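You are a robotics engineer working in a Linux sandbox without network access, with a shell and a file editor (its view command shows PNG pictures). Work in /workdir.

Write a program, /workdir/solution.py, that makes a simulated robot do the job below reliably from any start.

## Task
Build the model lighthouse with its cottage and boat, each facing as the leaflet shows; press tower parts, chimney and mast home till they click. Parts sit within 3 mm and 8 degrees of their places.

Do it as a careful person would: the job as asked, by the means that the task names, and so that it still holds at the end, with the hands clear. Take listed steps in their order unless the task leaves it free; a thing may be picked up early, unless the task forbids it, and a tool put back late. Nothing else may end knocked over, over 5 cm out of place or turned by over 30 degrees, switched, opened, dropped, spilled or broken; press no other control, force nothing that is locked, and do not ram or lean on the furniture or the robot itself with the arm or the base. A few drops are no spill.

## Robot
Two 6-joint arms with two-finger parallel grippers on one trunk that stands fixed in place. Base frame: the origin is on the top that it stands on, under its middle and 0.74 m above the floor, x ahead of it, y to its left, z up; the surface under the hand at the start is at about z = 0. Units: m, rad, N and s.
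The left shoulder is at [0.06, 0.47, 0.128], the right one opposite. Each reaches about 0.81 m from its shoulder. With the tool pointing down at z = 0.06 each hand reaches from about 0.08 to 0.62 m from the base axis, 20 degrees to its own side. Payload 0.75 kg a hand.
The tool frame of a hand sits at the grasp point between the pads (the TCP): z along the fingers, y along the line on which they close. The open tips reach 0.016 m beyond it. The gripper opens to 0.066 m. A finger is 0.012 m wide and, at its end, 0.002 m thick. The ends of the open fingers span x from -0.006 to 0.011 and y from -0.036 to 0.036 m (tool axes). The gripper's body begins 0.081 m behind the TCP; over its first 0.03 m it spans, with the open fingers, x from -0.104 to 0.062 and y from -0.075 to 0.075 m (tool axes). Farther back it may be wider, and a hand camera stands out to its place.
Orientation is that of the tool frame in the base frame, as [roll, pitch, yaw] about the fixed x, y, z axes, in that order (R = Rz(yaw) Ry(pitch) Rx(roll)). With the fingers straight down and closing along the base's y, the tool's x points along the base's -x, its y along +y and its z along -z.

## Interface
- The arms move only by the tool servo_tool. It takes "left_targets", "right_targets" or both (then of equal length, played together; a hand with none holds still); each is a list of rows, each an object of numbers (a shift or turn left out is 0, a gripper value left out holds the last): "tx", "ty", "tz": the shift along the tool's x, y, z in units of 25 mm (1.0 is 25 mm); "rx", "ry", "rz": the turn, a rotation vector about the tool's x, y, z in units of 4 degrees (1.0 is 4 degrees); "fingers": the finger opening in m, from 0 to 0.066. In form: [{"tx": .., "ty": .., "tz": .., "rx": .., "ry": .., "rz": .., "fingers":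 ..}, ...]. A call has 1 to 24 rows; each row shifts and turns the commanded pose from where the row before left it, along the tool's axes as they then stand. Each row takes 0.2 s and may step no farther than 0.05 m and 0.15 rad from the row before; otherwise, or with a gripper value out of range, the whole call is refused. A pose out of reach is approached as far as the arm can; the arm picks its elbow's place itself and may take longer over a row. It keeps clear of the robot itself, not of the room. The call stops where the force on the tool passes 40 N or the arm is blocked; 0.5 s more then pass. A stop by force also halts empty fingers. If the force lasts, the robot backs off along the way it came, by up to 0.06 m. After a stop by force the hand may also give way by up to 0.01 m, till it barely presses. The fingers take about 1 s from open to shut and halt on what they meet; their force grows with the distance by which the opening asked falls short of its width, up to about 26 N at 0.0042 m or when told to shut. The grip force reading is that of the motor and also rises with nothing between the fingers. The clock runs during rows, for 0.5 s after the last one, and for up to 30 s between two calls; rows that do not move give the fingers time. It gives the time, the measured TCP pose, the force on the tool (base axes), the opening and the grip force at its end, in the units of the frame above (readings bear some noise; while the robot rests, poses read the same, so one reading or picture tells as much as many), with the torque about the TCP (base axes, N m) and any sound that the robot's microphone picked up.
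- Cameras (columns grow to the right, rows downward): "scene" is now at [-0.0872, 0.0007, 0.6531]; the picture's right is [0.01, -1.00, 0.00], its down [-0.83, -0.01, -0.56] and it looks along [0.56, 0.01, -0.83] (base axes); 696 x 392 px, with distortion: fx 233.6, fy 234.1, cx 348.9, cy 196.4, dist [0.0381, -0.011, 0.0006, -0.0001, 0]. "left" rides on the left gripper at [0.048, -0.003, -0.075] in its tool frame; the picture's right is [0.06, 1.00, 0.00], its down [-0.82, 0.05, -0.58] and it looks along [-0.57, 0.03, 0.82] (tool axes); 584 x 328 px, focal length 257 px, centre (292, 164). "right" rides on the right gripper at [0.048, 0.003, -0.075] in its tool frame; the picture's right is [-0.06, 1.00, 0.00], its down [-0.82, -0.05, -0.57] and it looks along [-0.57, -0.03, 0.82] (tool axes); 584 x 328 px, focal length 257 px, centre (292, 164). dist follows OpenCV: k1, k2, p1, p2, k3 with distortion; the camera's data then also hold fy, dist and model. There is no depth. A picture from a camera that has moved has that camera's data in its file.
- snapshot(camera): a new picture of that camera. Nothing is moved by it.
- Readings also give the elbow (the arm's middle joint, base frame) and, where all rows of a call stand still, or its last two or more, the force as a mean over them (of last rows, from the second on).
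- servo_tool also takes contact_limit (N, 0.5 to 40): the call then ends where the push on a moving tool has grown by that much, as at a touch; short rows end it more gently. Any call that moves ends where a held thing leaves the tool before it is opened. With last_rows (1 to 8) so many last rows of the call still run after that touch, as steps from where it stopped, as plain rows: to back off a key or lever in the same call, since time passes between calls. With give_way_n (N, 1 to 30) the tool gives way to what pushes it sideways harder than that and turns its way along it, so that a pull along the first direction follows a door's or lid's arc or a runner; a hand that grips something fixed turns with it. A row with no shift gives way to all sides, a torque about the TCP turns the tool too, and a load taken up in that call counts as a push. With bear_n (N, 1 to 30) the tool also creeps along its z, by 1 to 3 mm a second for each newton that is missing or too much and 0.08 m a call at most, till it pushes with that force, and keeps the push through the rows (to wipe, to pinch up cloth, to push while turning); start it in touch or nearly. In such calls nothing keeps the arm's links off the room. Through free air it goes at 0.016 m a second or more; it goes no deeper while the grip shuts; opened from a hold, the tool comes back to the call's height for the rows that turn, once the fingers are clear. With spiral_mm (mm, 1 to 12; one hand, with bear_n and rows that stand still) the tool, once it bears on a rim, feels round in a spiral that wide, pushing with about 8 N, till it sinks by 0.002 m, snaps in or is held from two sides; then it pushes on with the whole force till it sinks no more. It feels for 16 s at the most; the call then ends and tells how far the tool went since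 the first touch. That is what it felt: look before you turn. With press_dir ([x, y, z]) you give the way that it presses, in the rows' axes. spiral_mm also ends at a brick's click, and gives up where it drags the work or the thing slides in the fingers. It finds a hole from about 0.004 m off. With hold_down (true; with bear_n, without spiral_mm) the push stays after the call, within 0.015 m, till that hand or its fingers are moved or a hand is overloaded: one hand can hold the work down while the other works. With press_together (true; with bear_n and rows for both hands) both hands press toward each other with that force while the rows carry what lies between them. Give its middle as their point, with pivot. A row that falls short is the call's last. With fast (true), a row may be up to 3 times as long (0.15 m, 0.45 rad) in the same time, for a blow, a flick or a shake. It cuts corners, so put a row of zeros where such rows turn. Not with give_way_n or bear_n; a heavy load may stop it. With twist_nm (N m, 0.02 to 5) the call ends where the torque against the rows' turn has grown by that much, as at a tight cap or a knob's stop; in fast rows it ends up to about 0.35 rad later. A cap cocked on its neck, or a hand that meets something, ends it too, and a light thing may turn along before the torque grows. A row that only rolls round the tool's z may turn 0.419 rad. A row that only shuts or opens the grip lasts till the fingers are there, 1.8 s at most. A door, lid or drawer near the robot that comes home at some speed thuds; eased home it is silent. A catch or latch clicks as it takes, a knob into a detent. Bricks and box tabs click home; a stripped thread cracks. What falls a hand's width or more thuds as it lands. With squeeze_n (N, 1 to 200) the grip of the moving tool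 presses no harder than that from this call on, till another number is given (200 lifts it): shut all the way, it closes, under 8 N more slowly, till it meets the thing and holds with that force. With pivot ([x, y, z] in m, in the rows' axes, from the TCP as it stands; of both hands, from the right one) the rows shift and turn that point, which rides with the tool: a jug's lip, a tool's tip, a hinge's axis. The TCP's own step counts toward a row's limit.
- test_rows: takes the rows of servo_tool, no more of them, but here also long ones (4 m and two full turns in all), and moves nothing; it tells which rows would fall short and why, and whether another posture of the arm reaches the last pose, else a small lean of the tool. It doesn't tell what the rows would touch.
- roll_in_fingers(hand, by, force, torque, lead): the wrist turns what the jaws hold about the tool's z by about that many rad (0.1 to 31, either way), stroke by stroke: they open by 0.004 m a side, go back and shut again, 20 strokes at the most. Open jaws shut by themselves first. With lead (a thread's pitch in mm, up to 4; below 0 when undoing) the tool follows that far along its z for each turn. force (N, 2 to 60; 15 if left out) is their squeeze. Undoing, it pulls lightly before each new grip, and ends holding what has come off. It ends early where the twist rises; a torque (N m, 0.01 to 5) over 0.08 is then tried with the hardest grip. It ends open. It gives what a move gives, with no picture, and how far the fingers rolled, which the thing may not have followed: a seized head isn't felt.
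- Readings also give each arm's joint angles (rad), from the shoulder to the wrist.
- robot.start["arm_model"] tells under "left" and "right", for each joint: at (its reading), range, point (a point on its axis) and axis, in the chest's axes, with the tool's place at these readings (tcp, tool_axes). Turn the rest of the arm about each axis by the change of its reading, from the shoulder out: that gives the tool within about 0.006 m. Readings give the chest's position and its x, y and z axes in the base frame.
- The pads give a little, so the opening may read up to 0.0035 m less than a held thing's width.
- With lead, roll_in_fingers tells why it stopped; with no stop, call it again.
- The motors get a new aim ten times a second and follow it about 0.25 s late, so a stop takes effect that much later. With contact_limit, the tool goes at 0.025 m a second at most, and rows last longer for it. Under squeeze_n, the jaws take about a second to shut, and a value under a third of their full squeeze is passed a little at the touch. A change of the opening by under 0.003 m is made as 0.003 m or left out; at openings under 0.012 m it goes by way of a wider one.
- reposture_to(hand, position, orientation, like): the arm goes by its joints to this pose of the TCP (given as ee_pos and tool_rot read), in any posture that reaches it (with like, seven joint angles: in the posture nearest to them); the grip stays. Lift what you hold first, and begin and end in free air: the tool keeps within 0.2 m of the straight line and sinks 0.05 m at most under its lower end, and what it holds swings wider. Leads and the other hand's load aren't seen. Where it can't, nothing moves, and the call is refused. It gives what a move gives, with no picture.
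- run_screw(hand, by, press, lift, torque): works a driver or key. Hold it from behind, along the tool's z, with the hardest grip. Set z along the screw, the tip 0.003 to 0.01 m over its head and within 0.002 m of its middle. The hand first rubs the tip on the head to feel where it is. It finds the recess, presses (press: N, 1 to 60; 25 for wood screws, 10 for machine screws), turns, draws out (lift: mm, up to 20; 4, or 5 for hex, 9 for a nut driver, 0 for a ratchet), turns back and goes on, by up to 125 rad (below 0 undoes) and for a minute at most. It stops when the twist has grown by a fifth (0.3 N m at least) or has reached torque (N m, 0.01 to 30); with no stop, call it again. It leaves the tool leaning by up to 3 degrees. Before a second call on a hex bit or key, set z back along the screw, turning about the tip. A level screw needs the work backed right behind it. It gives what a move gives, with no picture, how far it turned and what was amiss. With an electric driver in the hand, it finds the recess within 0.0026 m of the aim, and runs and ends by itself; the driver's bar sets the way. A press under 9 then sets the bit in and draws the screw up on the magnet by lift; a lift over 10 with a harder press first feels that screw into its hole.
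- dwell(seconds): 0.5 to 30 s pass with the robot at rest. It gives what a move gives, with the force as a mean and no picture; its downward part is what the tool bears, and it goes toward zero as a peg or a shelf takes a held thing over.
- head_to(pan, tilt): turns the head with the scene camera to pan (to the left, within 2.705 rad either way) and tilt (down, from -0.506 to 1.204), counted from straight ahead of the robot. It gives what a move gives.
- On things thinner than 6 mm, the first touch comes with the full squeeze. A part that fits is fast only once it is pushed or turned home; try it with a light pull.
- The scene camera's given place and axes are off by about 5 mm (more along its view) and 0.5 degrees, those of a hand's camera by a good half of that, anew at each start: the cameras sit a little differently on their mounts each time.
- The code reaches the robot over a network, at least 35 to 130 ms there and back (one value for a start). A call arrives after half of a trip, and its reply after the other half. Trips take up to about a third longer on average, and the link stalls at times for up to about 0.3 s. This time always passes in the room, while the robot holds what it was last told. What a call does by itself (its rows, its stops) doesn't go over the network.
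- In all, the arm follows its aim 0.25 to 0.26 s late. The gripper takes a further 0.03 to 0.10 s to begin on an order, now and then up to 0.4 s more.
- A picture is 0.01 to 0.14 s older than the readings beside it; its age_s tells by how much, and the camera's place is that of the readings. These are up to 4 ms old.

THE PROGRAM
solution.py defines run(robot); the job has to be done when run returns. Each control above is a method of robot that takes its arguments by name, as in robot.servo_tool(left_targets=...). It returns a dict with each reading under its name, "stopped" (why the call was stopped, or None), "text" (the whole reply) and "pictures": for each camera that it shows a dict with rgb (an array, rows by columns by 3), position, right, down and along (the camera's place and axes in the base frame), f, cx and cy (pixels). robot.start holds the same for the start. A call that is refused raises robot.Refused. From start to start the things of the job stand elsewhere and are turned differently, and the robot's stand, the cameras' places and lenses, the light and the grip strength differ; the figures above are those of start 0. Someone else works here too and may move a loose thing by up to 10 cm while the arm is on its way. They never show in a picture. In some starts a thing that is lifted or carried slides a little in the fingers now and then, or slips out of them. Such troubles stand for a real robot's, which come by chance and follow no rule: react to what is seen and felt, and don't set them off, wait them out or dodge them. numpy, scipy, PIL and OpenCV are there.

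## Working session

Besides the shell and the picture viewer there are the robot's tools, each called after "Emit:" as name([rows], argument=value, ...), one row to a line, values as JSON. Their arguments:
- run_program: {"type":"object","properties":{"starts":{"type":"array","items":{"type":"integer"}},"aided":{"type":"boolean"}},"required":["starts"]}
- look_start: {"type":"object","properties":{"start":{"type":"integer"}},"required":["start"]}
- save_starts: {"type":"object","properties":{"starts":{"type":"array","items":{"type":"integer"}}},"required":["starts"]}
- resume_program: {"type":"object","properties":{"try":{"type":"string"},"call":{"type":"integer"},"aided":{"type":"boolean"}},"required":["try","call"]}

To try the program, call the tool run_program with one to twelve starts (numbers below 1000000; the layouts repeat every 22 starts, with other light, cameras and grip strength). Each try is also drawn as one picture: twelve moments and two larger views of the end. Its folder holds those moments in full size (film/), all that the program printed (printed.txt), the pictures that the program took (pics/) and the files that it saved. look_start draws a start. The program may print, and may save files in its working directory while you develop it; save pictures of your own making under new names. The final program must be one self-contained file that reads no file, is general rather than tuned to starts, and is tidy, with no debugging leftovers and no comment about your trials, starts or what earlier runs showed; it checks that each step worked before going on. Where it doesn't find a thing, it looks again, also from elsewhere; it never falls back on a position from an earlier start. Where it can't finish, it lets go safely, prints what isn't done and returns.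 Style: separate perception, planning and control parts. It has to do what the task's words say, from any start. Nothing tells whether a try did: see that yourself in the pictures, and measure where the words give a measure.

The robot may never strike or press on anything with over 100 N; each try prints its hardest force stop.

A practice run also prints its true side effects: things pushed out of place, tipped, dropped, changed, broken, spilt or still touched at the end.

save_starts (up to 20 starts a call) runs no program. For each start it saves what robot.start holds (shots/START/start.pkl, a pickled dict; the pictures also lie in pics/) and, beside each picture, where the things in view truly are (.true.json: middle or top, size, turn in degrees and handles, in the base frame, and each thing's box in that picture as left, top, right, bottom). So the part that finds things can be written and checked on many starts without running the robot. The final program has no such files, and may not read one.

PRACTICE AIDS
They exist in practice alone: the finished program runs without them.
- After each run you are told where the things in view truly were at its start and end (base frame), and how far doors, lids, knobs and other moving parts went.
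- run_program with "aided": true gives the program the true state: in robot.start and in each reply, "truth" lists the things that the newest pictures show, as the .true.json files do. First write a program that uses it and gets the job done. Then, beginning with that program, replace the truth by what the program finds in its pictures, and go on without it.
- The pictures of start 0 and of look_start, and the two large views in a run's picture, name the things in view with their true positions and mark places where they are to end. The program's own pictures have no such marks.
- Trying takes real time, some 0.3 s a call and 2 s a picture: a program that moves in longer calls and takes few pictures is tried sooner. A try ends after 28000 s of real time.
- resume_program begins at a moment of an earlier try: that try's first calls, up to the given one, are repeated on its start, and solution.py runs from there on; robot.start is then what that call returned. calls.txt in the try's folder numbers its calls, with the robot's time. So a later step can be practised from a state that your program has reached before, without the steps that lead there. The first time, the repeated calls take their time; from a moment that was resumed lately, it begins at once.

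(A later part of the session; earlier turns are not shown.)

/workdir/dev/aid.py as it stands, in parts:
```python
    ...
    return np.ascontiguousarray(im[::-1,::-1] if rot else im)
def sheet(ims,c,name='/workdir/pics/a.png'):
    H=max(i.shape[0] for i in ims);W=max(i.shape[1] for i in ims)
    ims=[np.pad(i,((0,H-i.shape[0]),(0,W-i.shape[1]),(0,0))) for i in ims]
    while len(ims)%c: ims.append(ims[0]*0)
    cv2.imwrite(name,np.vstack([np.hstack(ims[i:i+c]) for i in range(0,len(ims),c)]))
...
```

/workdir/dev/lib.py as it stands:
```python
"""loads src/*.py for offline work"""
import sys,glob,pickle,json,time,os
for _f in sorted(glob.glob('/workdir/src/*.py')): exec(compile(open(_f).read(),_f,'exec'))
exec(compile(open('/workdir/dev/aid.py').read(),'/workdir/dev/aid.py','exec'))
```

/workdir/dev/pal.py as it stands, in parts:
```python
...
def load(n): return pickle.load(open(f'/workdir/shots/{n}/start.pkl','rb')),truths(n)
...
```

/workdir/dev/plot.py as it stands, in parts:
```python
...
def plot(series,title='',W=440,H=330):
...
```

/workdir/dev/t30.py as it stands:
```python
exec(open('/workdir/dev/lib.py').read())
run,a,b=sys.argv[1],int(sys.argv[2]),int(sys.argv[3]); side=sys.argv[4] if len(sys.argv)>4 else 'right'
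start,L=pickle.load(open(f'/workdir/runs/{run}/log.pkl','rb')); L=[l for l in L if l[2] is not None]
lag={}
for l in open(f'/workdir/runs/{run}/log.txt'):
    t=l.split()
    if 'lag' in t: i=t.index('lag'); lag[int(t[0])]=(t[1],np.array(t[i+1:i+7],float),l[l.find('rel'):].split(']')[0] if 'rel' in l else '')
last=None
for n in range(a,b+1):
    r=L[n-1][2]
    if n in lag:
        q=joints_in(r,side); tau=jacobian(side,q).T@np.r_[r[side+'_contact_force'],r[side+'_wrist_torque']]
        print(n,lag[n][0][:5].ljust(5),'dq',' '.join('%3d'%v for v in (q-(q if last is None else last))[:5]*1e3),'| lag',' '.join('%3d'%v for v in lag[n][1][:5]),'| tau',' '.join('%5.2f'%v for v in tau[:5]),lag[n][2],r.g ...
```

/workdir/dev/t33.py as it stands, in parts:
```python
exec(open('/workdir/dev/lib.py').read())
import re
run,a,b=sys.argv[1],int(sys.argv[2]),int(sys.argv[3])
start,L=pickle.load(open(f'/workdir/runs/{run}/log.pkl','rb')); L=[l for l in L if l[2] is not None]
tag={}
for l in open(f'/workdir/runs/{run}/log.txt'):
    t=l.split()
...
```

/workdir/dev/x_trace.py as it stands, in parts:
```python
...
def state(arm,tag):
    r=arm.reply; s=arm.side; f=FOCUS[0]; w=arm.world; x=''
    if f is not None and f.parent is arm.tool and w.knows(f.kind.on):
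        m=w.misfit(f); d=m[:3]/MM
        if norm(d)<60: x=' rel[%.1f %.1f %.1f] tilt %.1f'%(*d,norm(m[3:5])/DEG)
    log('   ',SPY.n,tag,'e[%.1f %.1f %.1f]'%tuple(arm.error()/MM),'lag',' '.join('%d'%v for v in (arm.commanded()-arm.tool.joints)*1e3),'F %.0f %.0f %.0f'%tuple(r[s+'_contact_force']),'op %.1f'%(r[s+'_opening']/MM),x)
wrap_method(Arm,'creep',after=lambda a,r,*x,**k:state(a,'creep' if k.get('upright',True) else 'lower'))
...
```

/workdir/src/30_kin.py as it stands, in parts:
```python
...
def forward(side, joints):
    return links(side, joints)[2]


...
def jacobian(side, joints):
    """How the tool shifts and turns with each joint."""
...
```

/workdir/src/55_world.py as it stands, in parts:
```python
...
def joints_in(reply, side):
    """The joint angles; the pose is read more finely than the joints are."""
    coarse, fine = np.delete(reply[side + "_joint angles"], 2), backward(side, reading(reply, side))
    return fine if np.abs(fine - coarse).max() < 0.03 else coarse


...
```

```bash
cd /workdir && grep -n -A12 "^def yielding" src/*.py; grep -n "STIFF" src/*.py; sed -n 128,318p src/20_shapes.py
```

```text
src/64_holds.py:70:def yielding(side, joints, force):
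src/64_holds.py-71-    """How far the joints give under a force that the fingertips exert."""
src/64_holds.py-72-    matrix = jacobian(side, joints)
src/64_holds.py-73-    torque = np.cross(forward(side, joints)[..., :3, :3] @ (PAD / 2), force)
src/64_holds.py-74-    return ((matrix[..., :3, :] * force[:, None]).sum(-2) + (matrix[..., 3:, :] * torque[..., None]).sum(-2)) / STIFFNESS
src/64_holds.py-75-
src/64_holds.py-76-
src/64_holds.py-77-def spun(kind, pose):
src/64_holds.py-78-    """The poses of a piece that differ from this one only by its symmetry, as far as they suit a level grip."""
src/64_holds.py-79-    if not kind.round:
src/64_holds.py-80-        return pose @ frame(rotation=turn(2, np.arange(kind.fold) * 2 * np.pi / kind.fold))
src/64_holds.py-81-    angles = np.arange(0, 360, 10) * DEG if abs(pose[2, 2]) > 0.97 else np.arctan2(pose[2, 1], pose[2, 0]) + np.array([0, np.pi])
src/64_holds.py-82-    poses = pose @ frame(rotation=turn(2, angles))
src/64_holds.py:5:STIFFNESS = np.array([50, 370, 330, 12, 44, 12])    # of the joints, in N m / rad
src/64_holds.py:74:    return ((matrix[..., :3, :] * force[:, None]).sum(-2) + (matrix[..., 3:, :] * torque[..., None]).sum(-2)) / STIFFNESS
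    middle = frame(np.array([*at, (low + high) / 2]) * MM)
    return pose @ middle, np.array([width, depth, high - low]) / 2 * MM, radius * MM


def drum(radius, low, high, at=(0, 0)):
    return block(2 * radius, 2 * radius, low, high, at, radius)


@dataclass(eq=False)
class Kind:
    """A piece of the kit: how it looks, where it goes and how it can be held."""
    name: str
    mesh: Mesh
    solids: list
    round: bool = False     # it looks the same at every turn about its axis
    on: str = None          # the piece that it goes onto
    seat: tuple = None      # its place in that piece's frame
    depth: float = 0        # how far it slides on
    clicks: bool = False
    grips: tuple = ()       # azimuth of the lean (degrees), width, point of contact, how far behind the fingertips
    fold: int = 1           # in so many turns about its axis it looks and fits the same
    spare_grips: tuple = () # less sure ones, for places that the others don't reach
    facings: int = 1        # in so many turns about its axis only its details tell which way it faces
    rise: float = None      # how high over its seat it comes clear, if that is more than the depth
    reversible: bool = False    # both its ends are alike
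    stand: str = None       # what it comes standing in

    def __post_init__(self):
        self.rise, self.lathed, self.large = self.rise or self.depth, self.round or self.facings > 4, self.mesh.radius > 0.1
        if self.lathed:
            self.mesh.turned = self.mesh.paint[self.mesh.sides[:, 0]] != MATERIALS.index("navy")


ROCK = np.array([(-99.8, 65.6), (-113.7, 39.9), (-111.8, -5.2), (-95.8, -30.2), (-49.1, -33.4), (-22.2, -12.2),
                 (-21.3, -4.3), (29.7, -5.9), (69.6, 6.1), (79.6, 40.1), (61.6, 68.2), (-33.9, 66.5)])
SEA_TOP, ROCK_TOP, TRAY_FLOOR = 16, 30, 4
TOWER_AT, COTTAGE_AT, BOAT_AT = (-66, 18), (26, 34), (62, -43)


def island_kind():
    sea = rectangle(240, 150)
    pieces = [closed([level(inset(sea, 2), 0), level(sea, 2), level(sea, SEA_TOP - 2), level(inset(sea, 2), SEA_TOP)], "sea"),
              loft([level(ROCK, SEA_TOP), level(ROCK, ROCK_TOP - 2), level(inset(ROCK, 1.4), ROCK_TOP),
                    level(ROCK * 0 + (-45, 25), ROCK_TOP)], "rock"),
              square_peg(22, 22, ROCK_TOP, 40, TOWER_AT), square_peg(36, 18, ROCK_TOP, 38, COTTAGE_AT),
              square_peg(26, 11, SEA_TOP, 23, BOAT_AT)]
    pieces += [prism(rectangle(23, 7.3, (-66, -36.3 - 7.3 * step)), SEA_TOP, 26 - 4 * step, "stone") for step in range(3)]
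    return Kind("island", Mesh(pieces), [block(240, 150, 0, SEA_TOP), block(94, 100, 0, ROCK_TOP, (-67, 16), 22),
                                         block(130, 74, 0, ROCK_TOP, (15, 31), 15), block(23, 22, 0, 25, (-66, -43)),
                                         block(22, 22, 0, 40, TOWER_AT), block(36, 18, 0, 38, COTTAGE_AT),
                                         block(26, 11, 0, 23, BOAT_AT)])


def ring_kind(name, material, below, above, peg, on, seat, height=34, door=False):
    pieces = [lathe([(0, 0), (below, 0), (above, height), (0, height)], material, count=40),
              round_peg(peg, height, height + 10)]
    if door:
        pieces.append(pane(-6.2, 6.2, 2, 25, -below - 0.1, y_high=-below + 1.4))
    grips = [(azimuth, below + above, (0, 0, height * 0.55), 13) for azimuth in (range(0, 360, 15) if door else [0])]
    return Kind(name, Mesh(pieces), [drum(below, 0, height / 2), drum((below + above) / 2, 0, height),
                                     drum(peg, 0, height + 10)], not door, on, seat, 10, True, tuple(grips),
                facings=72 if door else 1)


def tower_kinds():
    gallery = [lathe([(0, 0), (15.5, 0), (17.1, 9), (27, 9), (27, 20.7), (23.8, 20.7), (23.8, 14), (0, 14)], "black", count=40),
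               lathe([(12, 14), (12, 20.5), (11, 22), (4, 22), (4, 14), (0, 14)], ["wood"] * 3 + ["black"] * 2)]
    beacon = [lathe([(0, 0), (2.7, 0), (3.7, 1.5), (3.7, 7.5), (7.5, 7.5), (7.5, 21), (4.7, 26), (0, 26)], "yellow", count=24)]
    glass = [lathe([(12, 0), (15.6, 0), (15.6, 38), (12, 38), (12, 0)], "glass", count=40)]
    dome = [lathe([(0, 0), (11, 0), (11, 6.4), (18.5, 6.4), (19, 14), (18, 16), (15, 21), (10.5, 26), (2.4, 29.6),
                   (2.4, 35), (3.8, 35.5), (1.8, 40), (0, 40)], ["red"] * 9 + ["brass"] * 3)]
    return [
        ring_kind("foot", "white", 29, 26.6, 13.4, "island", (*TOWER_AT, ROCK_TOP), 38, door=True),
        ring_kind("wide red ring", "red", 26.2, 24, 12.1, "foot", (0, 0, 38)),
        ring_kind("wide white ring", "white", 24.1, 21.8, 10.3, "wide red ring", (0, 0, 34)),
        ring_kind("narrow red ring", "red", 21.1, 18.9, 9.2, "wide white ring", (0, 0, 34)),
        ring_kind("narrow white ring", "white", 19.1, 17.2, 7.4, "narrow red ring", (0, 0, 34)),
        Kind("gallery", Mesh(gallery), [drum(17, 0, 22), drum(27, 9, 21)], True, "narrow white ring", (0, 0, 34), 10, True,
             ((0, 54, (0, 0, 15), 8),)),
        Kind("beacon", Mesh(beacon), [drum(3, 0, 8), drum(7.5, 7.5, 26)], True, "gallery", (0, 0, 14.5), 7.5, True,
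             ((0, 15, (0, 0, 17.5), 4),), stand="holder"),
        Kind("glass", Mesh(glass), [drum(15.6, 0, 38)], True, "gallery", (0, 0, 14), 8, True, ((0, 31, (0, 0, 25), 12),),
             rise=27, reversible=True),
        Kind("dome", Mesh(dome), [drum(11, 0, 26), drum(19, 6.4, 18), drum(4, 0, 40)], True, "glass", (0, 0, 31.6), 6.4, True,
             ((0, 38, (0, 0, 11.5), 7),))]


def cottage_kinds():
    walls = [prism(rectangle(52, 34), 0, 27.5, "white"), square_peg(32, 16, 27.5, 35), pane(-4.4, 4.4, 0.3, 17.7, -17.1),
             pane(12, 20, 10.5, 19.2, -17.1), pane(-20, -12, 10.5, 19.2, -17.1)]
    gables = [np.array([(x, -20, 0), (x, 20, 0), (x, 20, 8.5), (x, 0, 22.7), (x, -20, 8.5)]) for x in (-28, 28)]
    stack = np.array([(10, -7, 17.7), (24, -7, 17.7), (24, 0, 22.7), (24, 7, 17.7), (10, 7, 17.7), (10, 0, 22.7)])
    roof = [closed(gables, "slate"), closed([stack, level(stack[:, :2], 28.6)], "white"), round_peg(3, 28.6, 38, (17, 0), 16)]
    chimney = [lathe([(3.5, 8), (3.5, 0), (6.3, 0), (6.3, 16), (3.5, 16), (3.5, 8)], ["black"] + ["clay"] * 3 + ["black"], count=24)]
    return [
        Kind("cottage", Mesh(walls), [block(52, 34, 0, 27.5), block(32, 16, 0, 35)], False, "island", (*COTTAGE_AT, ROCK_TOP),
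             8, False, tuple((azimuth, 52 if azimuth % 180 else 34, (0, 0, 17), 11) for azimuth in (0, 90, 180, 270)), facings=2),
        Kind("roof", Mesh(roof), [block(56, 40, 0, 10), block(56, 20, 0, 20), block(14, 14, 0, 28.6, (17, 0)),
                                  drum(3, 0, 38, (17, 0))], False, "cottage", (0, 0, 27.5), 7.5, False,
             tuple((azimuth, 56, (0, 0, 11), 7) if azimuth % 180 else (azimuth, 40, (0, 0, 6), 4) for azimuth in (0, 90, 180, 270)),
             facings=2),
        Kind("chimney", Mesh(chimney), [drum(6.3, 0, 16)], True, "roof", (17, 0, 28.6), 9.4, True, ((0, 12.6, (0, 0, 9), 4.5),),
             reversible=True)]


def boat_kinds():
    side = [(-36, 11), (-22.3, 14), (9.8, 14), (26, 8)]
    plan = np.array([(x, -y) for x, y in side] + [(36, 0)] + side[::-1])
    boat = [loft([level(plan * 0, 0), level(plan, 0), level(plan, 17.5), level(plan * (0.915, 0.86) - (0.3, 0), 17.51),
                  level(plan * 0, 17.51)], ["teal"] * 3 + ["wood"]),
            square_peg(10, 10, 17.5, 24.8, (-19, 0)), round_peg(2.6, 17.5, 27, (13, 0), 16)]
    wheelhouse = [prism(rectangle(18, 18), 0, 18.5, "yellow"), prism(rectangle(20.4, 20.4), 18.5, 20, "white")]
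    wheelhouse += [pane(-5.3, 5.3, 10.2, 14.8, -9.1, quarter) for quarter in range(4)]
    mast = [lathe([(0, 0), (6, 0), (6, 16), (2.5, 16), (1.8, 58.4), (3.2, 61), (1.9, 64), (0, 64)],
                  ["brown"] * 4 + ["red"] * 3, count=20)]
    return [
        Kind("boat", Mesh(boat), [block(56, 28, 0, 17.5, (-8, 0), 5), block(30, 14, 0, 17.5, (21, 0), 7),
                                  block(10, 10, 0, 24.8, (-19, 0)), drum(2.6, 0, 27, (13, 0))], False, "island",
             (*BOAT_AT, SEA_TOP), 7, False, ((0, 28, (-5, 0, 10), 7), (180, 28, (-5, 0, 10), 7)), facings=2,
             spare_grips=tuple((azimuth, 5.2, (13, 0, 23), 2) for azimuth in range(0, 360, 15))),
        Kind("wheelhouse", Mesh(wheelhouse), [block(19, 19, 0, 20)], False, "boat", (-19, 0, 17.5), 7.3, False,
             ((0, 20, (0, 0, 12), 6),), fold=4, spare_grips=((45, 27, (0, 0, 15), 7),)),
        Kind("mast", Mesh(mast), [drum(6, 0, 16), drum(3, 0, 64)], True, "boat", (13, 0, 17.5), 9.5, True,
             ((0, 12, (0, 0, 10), 5),), stand="peg")]


def fixture_kinds():
    tray = [loft([level(rounded(*size), z) for *size, z in [(264, 313, 14, 0), (271, 321, 14, 6), (268, 318, 12.5, 13),
                                                           (262, 312, 10, 13), (255, 305, 8, 4), (0, 0, 0, 4)]], "tray")]
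    rims = [block(8, 321, 0, 13, (x, 0)) for x in (-131.5, 131.5)] + [block(271, 8, 0, 13, (0, y)) for y in (-156.5, 156.5)]
    slope = frame((0, -0.095, 0), turn(0, -30 * DEG))
    board = prism(rectangle(420, 3), 0, 305, "card")
    leaflet = [prism(rectangle(420, 193), 0, 2, "card"), (apply(slope, board[0] * MM) / MM, *board[1:])]
    leaflet += [closed([np.array([(x + side, -92, 2), (x + side, 84, 2), (x + side, 22, 200)]) for side in (-1.5, 1.5)], "card")
                for x in (-126, 126)]
    return [Kind("tray", Mesh(tray, soft=True), [block(262, 312, 0, TRAY_FLOOR), *rims]),
            Kind("leaflet", Mesh(leaflet), [block(420, 4, 0, 305, pose=slope), block(256, 110, 0, 150, (0, 30))]),
            Kind("holder", Mesh([lathe([(0, 0), (9.6, 0), (9.6, 11), (0, 11)], "wood", count=24)]), [drum(9.6, 0, 11)], True),
            Kind("peg", Mesh([round_peg(2.6, 0, 8, count=12)]), [drum(2.6, 0, 8)], True)]


PARTS = tower_kinds() + cottage_kinds() + boat_kinds()    # in the order of the leaflet's steps
KINDS = {kind.name: kind for kind in [island_kind(), *PARTS, *fixture_kinds()]}


def lying(kind, down):
    """The pose of a piece on the ground with this direction of its own pointing down."""
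    rotation = turn(1, np.arccos(np.clip(-down[2], -1, 1))) @ turn(2, -np.arctan2(down[1], down[0]))
    return frame(-UP * (kind.mesh.hull @ rotation[2]).min(), rotation)


def distinct(kind, downs, angle):
    """Those of the directions that lie at least an angle apart, allowing for the piece's symmetry."""
    kept = []
    for down in downs:
        if kind.lathed:
            down = np.array([np.hypot(*down[:2]), 0, -abs(down[2]) if kind.reversible else down[2]])
        alike = turn(2, np.arange(kind.fold) * 2 * np.pi / kind.fold) @ down
        if not kept or (alike @ np.transpose(kept)).max() < np.cos(angle):
            kept.append(down)
    return kept


@lru_cache
def rests(kind):
    """The poses in which a piece lies firmly on level ground, upright first."""
    hull = ConvexHull(kind.mesh.hull)
    cones = kind.mesh.hull[hull.simplices] - kind.mesh.middle
    volumes = np.abs(np.linalg.det(cones))
    points = kind.mesh.hull - kind.mesh.middle - volumes @ cones.sum(1) / 4 / volumes.sum()
    rocked = turn(2, np.arange(12) * 30 * DEG) @ turn(1, 16 * DEG) @ -UP
    downs = sorted(hull.equations[:, :3], key=lambda down: (points @ down).max())
    firm = [down for down in downs
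            if (points @ (rocked @ lying(kind, down)[:3, :3]).T).max(0).min() > (points @ down).max() - 0.1 * MM]
    return [lying(kind, down) for down in distinct(kind, [-UP] + firm, 25 * DEG)]


@lru_cache
def tumbles(kind):
    """Poses with every side down, as a piece has that leans on something."""
    heights = np.linspace(-1, 1, 400)
    downs = turn(2, np.arange(400) * 2.4)[:, :, 0] * np.sqrt(1 - heights ** 2)[:, None] + np.outer(heights, UP)
    return [shifted(lying(kind, down), UP * lift) for down in distinct(kind, downs, (15 if kind.lathed else 26) * DEG)
            for lift in (0, 7 * MM)]


def finger_hulls(opening):
    """Convex clouds of points in the tool frame that enclose what a hand's camera sees of its fingers."""
    wedge = [(-2.5, 0, 16), (7.5, 0, 16), (7.5, 1.5, 16), (25, 2, -60), (25, 27, -60), (-14, 2.5, -75), (-14, 90, -75)]
    bar = [(x, y, z) for x, z in ((26, -43), (32, -50), (20, -60)) for y in (6, 30)]
    return [(np.array(cloud) * MM + (0, opening / 2, 0)) * (1, side, 1) for cloud in (wedge, bar) for side in (1, -1)]
```

```bash
cd /workdir && python3 dev/t30.py 024_start2 560 608 | cut -c1-140
```

```text
560 grip  dq   0   0   0   0   0 | lag  -1 -32  -1   1  -5 | tau  0.35  0.52 -2.93  0.01 -2.53  
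561 press dq   0   2  -3   0   4 | lag   0   0  -2   0  -4 | tau -0.32 -1.83  1.27 -0.05  1.60 rel[0.2 -0.1 -0.7 
562 press dq   0   0   0   1  -1 | lag   1   6   1  -1   5 | tau -0.05 -5.09 -1.96  0.16  0.36 rel[0.5 0.2 -1.0 
563 press dq   0  -2   4   0  -2 | lag   1  13   1   0  16 | tau -0.18 -8.22 -7.83  0.12 -2.90 rel[0.3 -0.2 -1.1 
564 press dq   0   0   0   0   1 | lag   1  16   4   0  22 | tau -0.11 -6.97 -5.49 -0.03 -1.89 rel[-0.2 -0.4 -1.3 
565 press dq   0   0  -1   0   4 | lag   1  20   8   0  25 | tau -0.51 -8.20 -6.90 -0.14 -2.60 rel[-0.6 -1.0 -1.2 
566 press dq   0   0  -1  -1   9 | lag   1  25  14   2  21 | tau -0.09 -9.32 -6.06  0.03 -1.43 rel[-1.8 -2.2 -1.0 
567 press dq   0   0   0   0   0 | lag   2  25  14   3  13 | tau -0.62 -8.73 -5.52 -0.18 -0.93 rel[-1.8 -2.3 -1.0 
568 press dq   0   3  -1   0  -6 | lag   2  21  15   2  12 | tau -0.66 -9.26 -7.14 -0.22 -1.85 rel[-0.5 -1.0 -1.3 
569 press dq   0   0   0   0   0 | lag   3  28  19   3  20 | tau -0.38 -11.03 -8.45  0.02 -2.49 rel[-0.4 -0.8 -1.6 
570 press dq   0   0  -1   1   2 | lag   3  33  24   2  24 | tau -0.67 -13.95 -12.32 -0.01 -4.20 rel[-0.7 -1.0 -1.6 
571 press dq   0   0   0   1   0 | lag   3  38  27   1  30 | tau -0.48 -14.81 -13.25 -0.10 -4.78 rel[-0.9 -0.9 -1.7 
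572 press dq  -2   0   0   5   4 | lag   6  42  31  -4  31 | tau -0.55 -15.61 -13.17 -0.07 -4.57 rel[-1.5 -1.5 -2.1 
573 press dq   0   0   1   0   0 | lag   6  43  30  -6  28 | tau -0.63 -15.21 -11.80  0.03 -3.56 rel[-1.6 -1.6 -2.2 
574 press dq   0   0   1  -3  -2 | lag   6  43  28  -3  25 | tau -0.96 -15.51 -12.75  0.05 -3.92 rel[-1.4 -1.7 -2.3 
575 press dq   0   0   0   0  -2 | lag   6  42  27  -2  23 | tau -0.87 -15.40 -13.11 -0.04 -4.29 rel[-1.0 -1.5 -2.3 
576 press dq   1   0  -1  -3   2 | lag   6  46  33   1  24 | tau -0.59 -14.71 -10.88  0.11 -3.01 rel[-1.1 -1.6 -2.4 
577 cmd   dq   0  -2   0   0   0 | lag   0 -17  -6   0   0 | tau  0.51 -0.34 -1.39  0.10 -0.98 rel[-1.5 -1.7 -1.5 
578 press dq   0   1  -1   2   0 | lag   0   1  -4  -2   0 | tau  0.17 -1.72  1.17  0.03  1.54 rel[-1.3 -1.5 -1.7 
579 press dq   0   1  -2   0   0 | lag   1   5   1  -2   6 | tau  0.01 -3.28 -0.56  0.06  0.78 rel[-0.8 -1.3 -1.8 
580 press dq   0   0   0   0   1 | lag   1  11   5  -2  13 | tau  0.06 -6.09 -4.54  0.13 -1.17 rel[-0.9 -1.4 -1.9 
581 press dq   0   0  -2   0   8 | lag   1  15  12  -1  12 | tau -0.04 -6.73 -4.25  0.19 -0.97 rel[-1.7 -2.1 -2.0 
582 press dq   0   2  -5   2   4 | lag   1  17  21  -3  15 | tau  0.06 -10.26 -9.22  0.05 -3.43 rel[-1.6 -1.8 -2.0 
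583 press dq   0  -1   3   0  -3 | lag   1  26  21  -4  26 | tau -0.03 -11.33 -9.38  0.29 -3.25 rel[-1.6 -1.9 -2.1 
584 press dq   0   0   0  -1   0 | lag   1  29  24  -2  33 | tau -0.83 -11.59 -9.40  0.06 -3.19 rel[-1.7 -2.1 -2.2 
585 press dq  -1   0  -2   1  11 | lag   3  34  30  -4  29 | tau -0.59 -13.08 -10.01 -0.02 -3.07 rel[-3.0 -3.7 -2.2 
586 press dq   0  -1   0  -1   5 | lag   3  34  30  -3  17 | tau -0.47 -13.87 -11.17  0.23 -3.41 rel[-3.7 -4.6 -2.1 
587 press dq   0   0   0   0   0 | lag   3  33  30  -2   6 | tau -0.78 -13.80 -11.05  0.07 -3.10 rel[-3.6 -4.5 -2.1 
588 press dq   0   0   2   0  -5 | lag   4  34  28  -2   3 | tau  0.05 -12.69 -9.16  0.05 -2.01 rel[-3.1 -4.0 -2.2 
589 press dq   2   0   3  -3 -12 | lag   2  33  25   0   9 | tau -0.47 -12.80 -10.42  0.08 -3.04 rel[-1.9 -2.4 -2.3 
590 press dq   0   0   2  -1  -4 | lag   2  38  26   3  22 | tau -0.17 -12.92 -8.52  0.14 -1.79 rel[-1.6 -1.9 -2.5 
591 press dq  -1   0   0   2   1 | lag   3  42  30   1  29 | tau -0.81 -14.62 -10.02 -0.04 -2.33 rel[-1.7 -2.1 -2.6 
592 press dq   0   0   1   0   0 | lag   3  47  33   0  37 | tau -0.74 -17.02 -13.61 -0.00 -4.22 rel[-1.8 -2.2 -2.7 
593 cmd   dq  -1   0  -2   1   3 | lag   1 -18  -3  -1  -3 | tau  0.41 -0.21 -1.11  0.06 -0.76 rel[-2.0 -2.6 -1.5 
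594 press dq  -1   0  -1   1   1 | lag   1   1  -4  -1  -1 | tau  0.05 -1.01  1.40 -0.04  1.39 rel[-1.8 -2.7 -1.6 
595 press dq   0   0   1   2  -3 | lag   1   6  -2  -4   9 | tau  0.40 -3.27 -0.86  0.12  0.48 rel[-1.6 -2.3 -1.9 
596 press dq   0   1  -2   0   2 | lag   1  10   3  -4  13 | tau -0.20 -6.22 -5.68 -0.04 -2.16 rel[-1.7 -2.4 -2.0 
597 press dq   0   0  -2   0   7 | lag   1  15   9  -5  14 | tau -0.27 -8.53 -8.16  0.04 -3.05 rel[-2.4 -2.9 -1.9 
598 press dq   0   0   0   0   1 | lag   2  20  12  -5  19 | tau  0.94 -7.22 -5.58  0.37 -1.80 rel[-2.6 -3.5 -2.2 
599 press dq   0   0   0   1   2 | lag   3  24  16  -6  23 | tau -0.13 -9.37 -8.58  0.16 -3.30 rel[-2.9 -3.9 -2.3 
600 press dq   0   0   0   0   1 | lag   3  30  20  -7  26 | tau -0.80 -12.58 -10.65  0.00 -3.69 rel[-3.2 -4.2 -2.1 
601 press dq   0   0  -1   0   3 | lag   3  28  21  -7  18 | tau -0.33 -11.72 -9.41  0.15 -3.02 rel[-3.4 -4.3 -2.1 
602 press dq   0   0  -1   0   4 | lag   4  29  23  -6   8 | tau -0.17 -10.46 -7.08  0.16 -1.35 rel[-3.8 -4.8 -2.0 
603 press dq   0   0   0   0   0 | lag   4  29  23  -6   0 | tau -0.01 -10.75 -7.04  0.24 -1.19 rel[-3.8 -4.8 -2.0 
604 press dq   0   0   4   0 -15 | lag   4  29  18  -5   8 | tau  0.17 -10.44 -7.29  0.29 -1.61 rel[-2.2 -3.2 -2.4 
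605 press dq   0   0   0   2  -3 | lag   4  33  21  -7  20 | tau -0.49 -11.52 -8.48  0.13 -2.26 rel[-2.0 -2.8 -2.6 
606 press dq   0   0   0   0   0 | lag   4  38  24  -8  27 | tau -0.18 -13.23 -9.46  0.08 -2.40 rel[-2.0 -2.9 -2.6 
607 press dq   0   1  -2  -1   3 | lag   4  41  30  -7  31 | tau -0.08 -16.05 -13.38  0.11 -4.38 rel[-2.1 -2.9 -2.6 
608 press dq   0  -1   0   0   2 | lag   4  48  33  -7  36 | tau -0.75 -17.88 -15.07 -0.09 -5.08 rel[-2.7 -3.6 -2.7 
```

```bash
cd /workdir && cat > dev/t34.py <<'E'
exec(open('/workdir/dev/lib.py').read())
sys.path.insert(0,'/workdir/dev'); from plot import plot
D=[]
for run in sys.argv[1:]:
    start,L=pickle.load(open(f'/workdir/runs/{run}/log.pkl','rb')); L=[l for l in L if l[2] is not None]
    last=None
    for l in open(f'/workdir/runs/{run}/log.txt'):
        t=l.split()
        if t[:1]==['=='] and t[2] in('pick','fit'): side='left' if 'left' in t else 'right'
        if 'lag' in t:
            n=int(t[0]); i=t.index('lag'); lag=np.array(t[i+1:i+7],float); r=L[n-1][2]; q=joints_in(r,side)
            if t[1].startswith('press') and last is not None and last[0]==n-1:
                J=jacobian(side,q); tau=-J.T@np.r_[r[side+'_contact_force'],r[side+'_wrist_torque']]
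                D.append(np.r_[q-last[1],lag,-J[2],-tau,forward(side,q)[2,3],r[side+'_contact_force'][2],int(t[1][5:])])
            last=(n,q)
D=np.array(D); dq,lag,lev,tau,z,Fz,nom=D[:,:6]*1e3,D[:,6:12],D[:,12:18],D[:,18:24],D[:,24],D[:,25],D[:,26]
N=(lag[:,1]+8)*.37/lev[:,1]
ims=[plot([(N,Fz,1)],'Fz read vs N(shoulder)')]
for j in (2,4):
    x=N*lev[:,j]; a=dq[:,j]>(1.5 if j==2 else 3); b=dq[:,j]<-(1.5 if j==2 else 3); c=~a&~b
    ims.append(plot([(x[a],lag[a,j],1),(x[b],lag[b,j],1),(x[c],lag[c,j],1)][:2],'lag%d vs load torque blue:fwd red:back'%j))
    for m,s in((a,'fwd'),(b,'back'),(c,'stuck')): print(j,s,m.sum(),np.polyfit(x[m],lag[m,j],1).round(2),'sd',np.std(lag[m,j]-np.polyval(np.polyfit(x[m],lag[m,j],1),x[m])).round(1))
    print(j,'tau read vs model',np.polyfit(x,tau[:,j],1).round(2))
print(np.polyfit(N,Fz,1), np.polyfit(nom,N,1))
cv2.imwrite('pics/a.png',np.hstack(ims))
E
python3 dev/t34.py 024_start1 024_start2
```

```text
Traceback (most recent call last):
  File "/workdir/dev/t34.py", line 11, in <module>
    n=int(t[0]); i=t.index('lag'); lag=np.array(t[i+1:i+7],float); r=L[n-1][2]; q=joints_in(r,side)
                                                                                              ^^^^
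NameError: name 'side' is not defined. Did you mean: 'slide'?
```

View /workdir/pics/a.png

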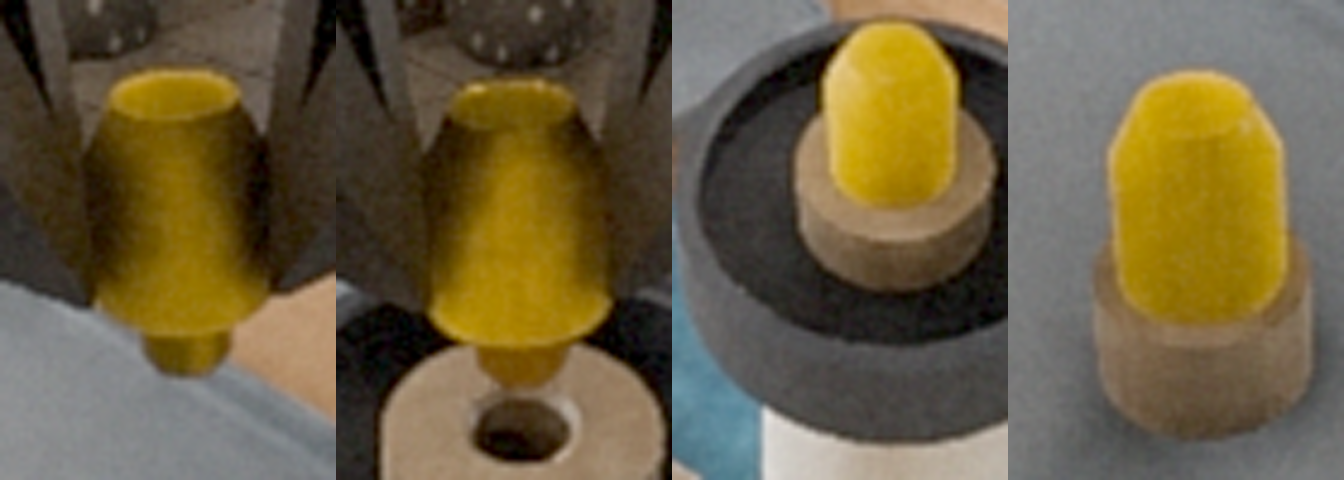

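```bash
cd /workdir && sed -i "s/^    last=None/    last=None; side='right'/" dev/t34.py && python3 dev/t34.py 024_start1 024_start2
```

```text
2 fwd 178 [  3.15 -11.86] sd 5.2
2 back 283 [ 3.09 -7.27] sd 5.3
2 stuck 532 [  3.32 -11.82] sd 4.6
2 tau read vs model [-1.    1.45]
4 fwd 288 [ 8.09 -1.92] sd 5.1
4 back 169 [ 5.47 -0.13] sd 6.3
4 stuck 536 [6.64 0.51] sd 6.9
4 tau read vs model [-1.28  1.02]
[ 0.876 -1.076] [1.029 2.802]
```

View /workdir/pics/a.png

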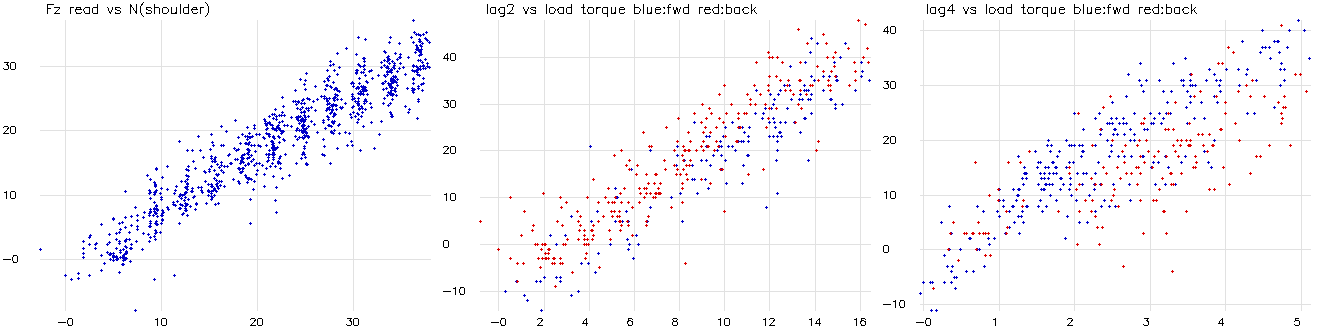

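```bash
cd /workdir && cat src/64_holds.py
```

```text
# ======================================================================================
# Planning: grasps and regrasps
# ======================================================================================

STIFFNESS = np.array([50, 370, 330, 12, 44, 12])    # of the joints, in N m / rad
PAD = np.array([2.5, 0, 16]) * MM                   # the middle of the fingers' ends in the tool frame
TIP_CORNERS = PAD + np.array([(-6, 0, 0), (6, 0, 0)]) * MM
STEEPEST = 62 * DEG
REGRASP = 4                                         # the cost of one more move


@dataclass(eq=False)
class Hold:
    """A way to grip a piece."""
    tool: np.ndarray        # in the piece's frame
    contact: np.ndarray     # likewise, midway between the pads
    width: float
    exact: bool             # the piece stays as it is when the fingers close
    cost: float


def level_from_above(upward):
    """Whether a tool points down enough and closes level; upward is the vertical in the tool's frame."""
    return (upward[..., 2] < -np.cos(STEEPEST)) & (np.abs(upward[..., 1]) < 0.14)


def hold_at(contact, rotation, bite, resting):
    """The tool's pose with a contact so far behind the fingertips, raised to keep them off the ground in all resting poses."""
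    tool = frame(contact - rotation @ (PAD - UP * bite), rotation)
    for rest in resting:
        if level_from_above(rest[2, :3] @ rotation):
            tool = shifted(tool, rest[2, :3] * max(2.2 * MM - apply(rest @ tool, TIP_CORNERS)[:, 2].min(), 0))
    return tool


@lru_cache
def exact_holds(kind):
    resting = [pose for rest in rests(kind) for pose in (spun(kind, rest) if abs(rest[2, 2]) < 0.97 else [rest])]
    return [Hold(hold_at(np.array(contact) * MM, rotation, bite * MM, resting), np.array(contact) * MM, width * MM, True, cost)
            for cost, grips in ((0, kind.grips), (2.5, kind.spare_grips)) for azimuth, width, contact, bite in grips
            for rotation in leaning(azimuth * DEG, np.arange(-180, 180, 5) * DEG)]


def pinches(kind, pose):
    """Rough holds from all round, in the middle and at the near end, good enough to shift a piece on the ground."""
    pose, middle = spun(kind, pose)[0], np.array(kind.grips[0][2]) * MM
    rest, hull = shifted(pose, -UP * apply(pose, kind.mesh.hull)[:, 2].min()), kind.mesh.hull - middle
    holds = []
    for azimuth in np.arange(0, 360, 10) * DEG:
        ahead, across = turn(2, azimuth).T[:2] @ pose[:3, :3]
        width, near = 2 * np.abs(hull @ across).max(), (hull @ ahead).min() + 0.015
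        for shift in ([0, near] if near < -0.005 else [0]) if width < WIDE_OPEN - 0.006 else []:
            contact = middle + shift * ahead
            holds += [Hold(hold_at(contact, rotation, 3 * MM, [rest]), contact, width, False, 1.5 - 60 * shift)
                      for rotation in pose[:3, :3].T @ leaning(azimuth, np.array([0, 20, 35, 42, 47, 50, 53, 56]) * DEG)]
    return holds


def opening_for(width, fitting=False):
    return min(width + (0.009 if fitting else 0.016), WIDE_OPEN)


def approach(kind, tool, fitting):
    """The shifts from a tool's pose at a piece to the station just over it, and to the one clear of it."""
    back = -tool[..., :3, 2]
    over = UP * ((kind.rise + 14) if fitting else 20) * MM
    return over, over + (0.04 * back if fitting else 0.025 * back + 0.03 * UP)


def yielding(side, joints, force):
    """How far the joints give under a force that the fingertips exert."""
    matrix = jacobian(side, joints)
    torque = np.cross(forward(side, joints)[..., :3, :3] @ (PAD / 2), force)
    return ((matrix[..., :3, :] * force[:, None]).sum(-2) + (matrix[..., 3:, :] * torque[..., None]).sum(-2)) / STIFFNESS


def spun(kind, pose):
    """The poses of a piece that differ from this one only by its symmetry, as far as they suit a level grip."""
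    if not kind.round:
        return pose @ frame(rotation=turn(2, np.arange(kind.fold) * 2 * np.pi / kind.fold))
    angles = np.arange(0, 360, 10) * DEG if abs(pose[2, 2]) > 0.97 else np.arctan2(pose[2, 1], pose[2, 0]) + np.array([0, np.pi])
    poses = pose @ frame(rotation=turn(2, angles))
    if kind.reversible and pose[2, 2] < 0.97:
        return np.r_[poses, poses @ frame(2 * kind.mesh.middle, turn(1, np.pi))]
    return poses


@dataclass
class Move:
    """One arm takes a piece from where it is and puts it elsewhere."""
    thing: Thing
    side: str
    hold: Hold
    source: np.ndarray      # the poses of the piece; a round one is turned about its axis to suit the hold
    target: np.ndarray
    final: bool             # the target is its seat


class Station:
    """A place where a piece can stand, with the cost of holding it there by each arm and hold."""

    def __init__(self, world, thing, holds, pose, fitting=False):
        self.world, self.thing, self.holds, self.fitting, self.checked = world, thing, holds, fitting, False
        self.poses = spun(thing.kind, pose)
        held, exact = np.array([hold.tool for hold in holds]), np.array([hold.exact for hold in holds])
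        as_it_lies = (self.poses[:, 2, :3] @ spun(thing.kind, thing.placed())[0, 2, :3] > 0.99) & (not fitting)
        self.hold, self.spin = np.nonzero(level_from_above(self.poses[:, 2, :3] @ held[:, :3, :3]) & (exact[:, None] | as_it_lies))
        self.tools = self.poses[self.spin] @ held[self.hold]
        self.shifts = [0 * UP, *approach(thing.kind, self.tools, fitting)]
        self.joints = {side: np.array([world.tools[side].joints_for(shifted(self.tools, shift)) for shift in self.shifts])
                       for side in SIDES}
        self.costs = {side: self.posture_costs(side) + np.array([hold.cost for hold in holds])[self.hold] for side in SIDES}

    def posture_costs(self, side):
        joints = self.joints[side]
        lean = np.arctan2(-self.tools[:, 2, 0], -self.tools[:, 2, 2])
        cost = strain(joints).max(0) + np.where(np.ptp(joints, axis=0).max(1) < 0.9, 0, np.inf)
        cost += ((lean - 22 * DEG) / ((30 if self.fitting else 50) * DEG)) ** 2
        if self.fitting and self.thing.kind.clicks:
            cost += (norm(yielding(side, joints[0], -20 * UP)) / 0.1) ** 2
        return np.where(np.isfinite(cost), cost, np.inf)

    def check(self, least=0.0):
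        """Adds the cost of coming close to other things; gaps under the least aren't allowed."""
        room, widths = Room(self.world, without=[self.thing]), np.array([hold.width for hold in self.holds])[self.hold].round(3)
        for side in SIDES:
            for width in np.unique(widths[np.isfinite(self.costs[side])]):
                some = np.flatnonzero(np.isfinite(self.costs[side]) & (widths == width))
                joints = self.joints[side][:, some]
                hand = np.vstack([hand_balls(opening_for(width, self.fitting)), hand_balls(width)[len(HAND_BALLS):]])
                balls = arm_balls(self.world.tools[side], np.r_[joints, [joints[1:].mean(0)]], hand)
                gaps = room.gaps(balls).min(0)
                wanted = 3 * MM + 0.35 * balls[0, ..., 3]
                load = room.gaps(carried(shifted(self.poses[self.spin[some]], self.shifts[2][some]), piece_balls(self.thing.kind))).min(1)
                self.costs[side][some] += np.where((gaps.min(1) > least) & (load > 0), shortfall(gaps, wanted, wanted).sum(1)
                                                   + shortfall(load, 0.015, 0.015), np.inf)
        self.checked = True

    def table(self):
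        """The least cost for each arm and hold."""
        table = np.full((2, len(self.holds)), np.inf)
        for row, side in zip(table, SIDES):
            np.minimum.at(row, self.hold, self.costs[side])
        return table.ravel()

    def pose_for(self, side, hold):
        return self.poses[self.spin[np.where(self.hold == hold, self.costs[side], np.inf).argmin()]]


def free_spots(world, thing, count=14):
    """Level places on the table and the trays, spread over the arms' reach, where a piece can be put with room around it."""
    places, radius = ground_grid(0.01), thing.kind.mesh.radius
    reaches = np.array([norm((places - SHOULDER[side])[:, :2]) for side in SIDES])
    keep = world.ground.firm(places, radius + 0.04) & (reaches.min(0) > 0.33) & (reaches.min(0) < 0.7)
    places, shared = places[keep], reaches.max(0)[keep] < 0.72
    places[:, 2] = world.floor(places)
    room = Room(world, without=[thing])
    ring = np.c_[turn(2, np.arange(12) * 30 * DEG)[:, 0] * (radius + 0.008), np.full(12, MM)]
    even = room.gaps(carried(frame(places + 0.008 * UP), np.r_[ring, ring * (0.5, 0.5, 1, 1)])).min(1) > 0.006
    even &= np.ptp(world.floor((places[:, None] + ring[:, :3]).reshape(-1, 3)).reshape(len(places), -1), axis=1) == 0
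    even &= places[:, 2] < SEA_TOP * MM / 2
    places, shared = places[even], shared[even]
    space = room.gaps(carried(frame(places + 0.03 * UP), ring * (1.5, 1.5, 1, 0))).mean(1)
    spots, apart = [], np.full(len(places), 0.15)
    while len(spots) < count and len(places) and apart.max() > 0.02:
        spots.append(places[(apart * (1 + shared) * space ** 2).argmax()])
        apart = np.minimum(apart, norm(places - spots[-1]))
    return spots


def spare_stations(world, thing, holds, resting, suitable=lambda spot: True):
    return [Station(world, thing, holds, shifted(pose, spot)) for spot in filter(suitable, free_spots(world, thing))
            for rest in resting for pose in orientations(thing.kind, rest, 30)]


def nearest_rest(kind, pose):
    """The resting pose that has the same side down as this pose."""
    return max(rests(kind), key=lambda rest: -abs(rest[2, 2] - pose[2, 2]) if kind.round else rest[2, :3] @ pose[2, :3])


def first_move(source, ways, goals, penalties=0):
    """The cost and the first move of the cheapest chain from the source, maybe by way of other stations, to one of the goals."""
    stations = [source, *ways, *goals]
    tables = np.array([station.table() for station in stations]) + penalties
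    while True:
        to_go = np.where(np.arange(len(stations)) > len(ways), 0, np.inf)
        for _ in range(4):
            to_go = np.minimum(to_go, REGRASP + (tables + (tables + to_go[:, None]).min(0)).min(1))
        if np.isinf(to_go[0]):
            return np.inf, None
        holds, chain, onward = [], [0], (tables + to_go[:, None]).min(0)
        while to_go[chain[-1]]:
            holds.append((tables[chain[-1]] + onward).argmin())
            chain.append((tables[:, holds[-1]] + to_go).argmin())
        unchecked = [index for index in chain if not stations[index].checked]
        if not unchecked:
            side, hold = divmod(holds[0], len(source.holds))
            side, target = SIDES[side], stations[chain[1]]
            return to_go[0], Move(source.thing, side, source.holds[hold], source.pose_for(side, hold),
                                  target.pose_for(side, hold), target.fitting)
        for index in unchecked:
            stations[index].check()
            tables[index] = stations[index].table() + penalties


def shunned(holds, failed):
    """Extra costs for the holds that are like those of moves that have failed."""
    axes = np.array([hold.tool[:3, 2] for hold in holds])
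    costs = np.zeros((len(SIDES), len(holds)))
    for move in failed:
        costs[SIDES.index(move.side)] += 1.5 * (axes @ move.hold.tool[:3, 2] > 0.99)
    return costs.ravel()


def stable_rests(kind):
    """The resting poses in which a piece can be left; the beacon stands upright only in its holder."""
    return rests(kind)[1:2] if kind.stand == "holder" else [
        rest for rest in rests(kind) if (np.abs(np.abs(rest[2, :3]).max() - 1) < 0.01 and not (kind.lathed and rest[2, 2] < -0.9))]


def move_to_seat(world, thing, failed):
    """The next move that brings a piece toward its seat: straight there, or to another place if no one hold does well.

    A piece whose facing matters is first stood up, so that it can be seen.
    """
    kind, pose, holds = thing.kind, thing.placed(), exact_holds(thing.kind)

    def goals():
        if kind.facings > 1 and not thing.upright() and not world.on_peg(thing):
            return spare_stations(world, thing, holds, rests(kind)[:1])
        return [Station(world, thing, holds, world.seat(kind), True)]

    cost, move = first_move(Station(world, thing, holds, pose), [], goals(), shunned(holds, failed))
    if cost < 2 * REGRASP + 3 or world.on_peg(thing):
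        return move
    holds, resting = holds + pinches(kind, pose), stable_rests(kind)
    ways = spare_stations(world, thing, holds, resting[:1] if thing.upright() else resting)
    return first_move(Station(world, thing, holds, pose), ways, goals(), shunned(holds, failed))[1]


def move_aside(world, thing, place):
    """A move that takes a piece well away from a place."""
    holds = exact_holds(thing.kind)
    goals = spare_stations(world, thing, holds, [nearest_rest(thing.kind, thing.placed())], lambda spot: norm(spot - place) > 0.24)
    return first_move(Station(world, thing, holds, thing.placed()), [], goals)[1]


def plan_move(world, thing, failed=()):
    """The next move for a piece; if it can't be reached, one that takes a loose piece out of the way."""
    move, place = move_to_seat(world, thing, failed), thing.middle()
    for other in world.near(place, 0.22):
        if move is None and other is not thing and other.kind.on and other.parent is None:
            other.lost = True
            helps = move_to_seat(world, thing, failed) is not None
            other.lost = False
            move = move_aside(world, other, place) if helps else None
    if move is None:
        raise Trouble(f"no arm can bring the {thing.name} to its place")
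    return move


def plan_onward(world, move, seat):
    """The rest of a move, with the piece just as the fingers now have it: to its seat if wanted and possible, else to the ground."""
    thing, side = move.thing, move.side
    hold = Hold(inverse(thing.pose), move.hold.contact, move.hold.width, True, 0)
    for resting in [None] * seat + [stable_rests(thing.kind)[:1], rests(thing.kind), [thing.placed()]]:
        stations = [Station(world, thing, [hold], world.seat(thing.kind), True)] if resting is None else spare_stations(
            world, thing, [hold], [lying(thing.kind, -rest[2, :3]) for rest in resting])
        for station in stations:
            station.check(-3 * MM)
        best = min(stations, key=lambda station: station.costs[side].min(initial=np.inf), default=None)
        if best and np.isfinite(best.costs[side].min(initial=np.inf)):
            return Move(thing, side, hold, move.source, best.pose_for(side, 0), best.fitting)
    raise Trouble(f"there is no place to put the {thing.name} down")
```

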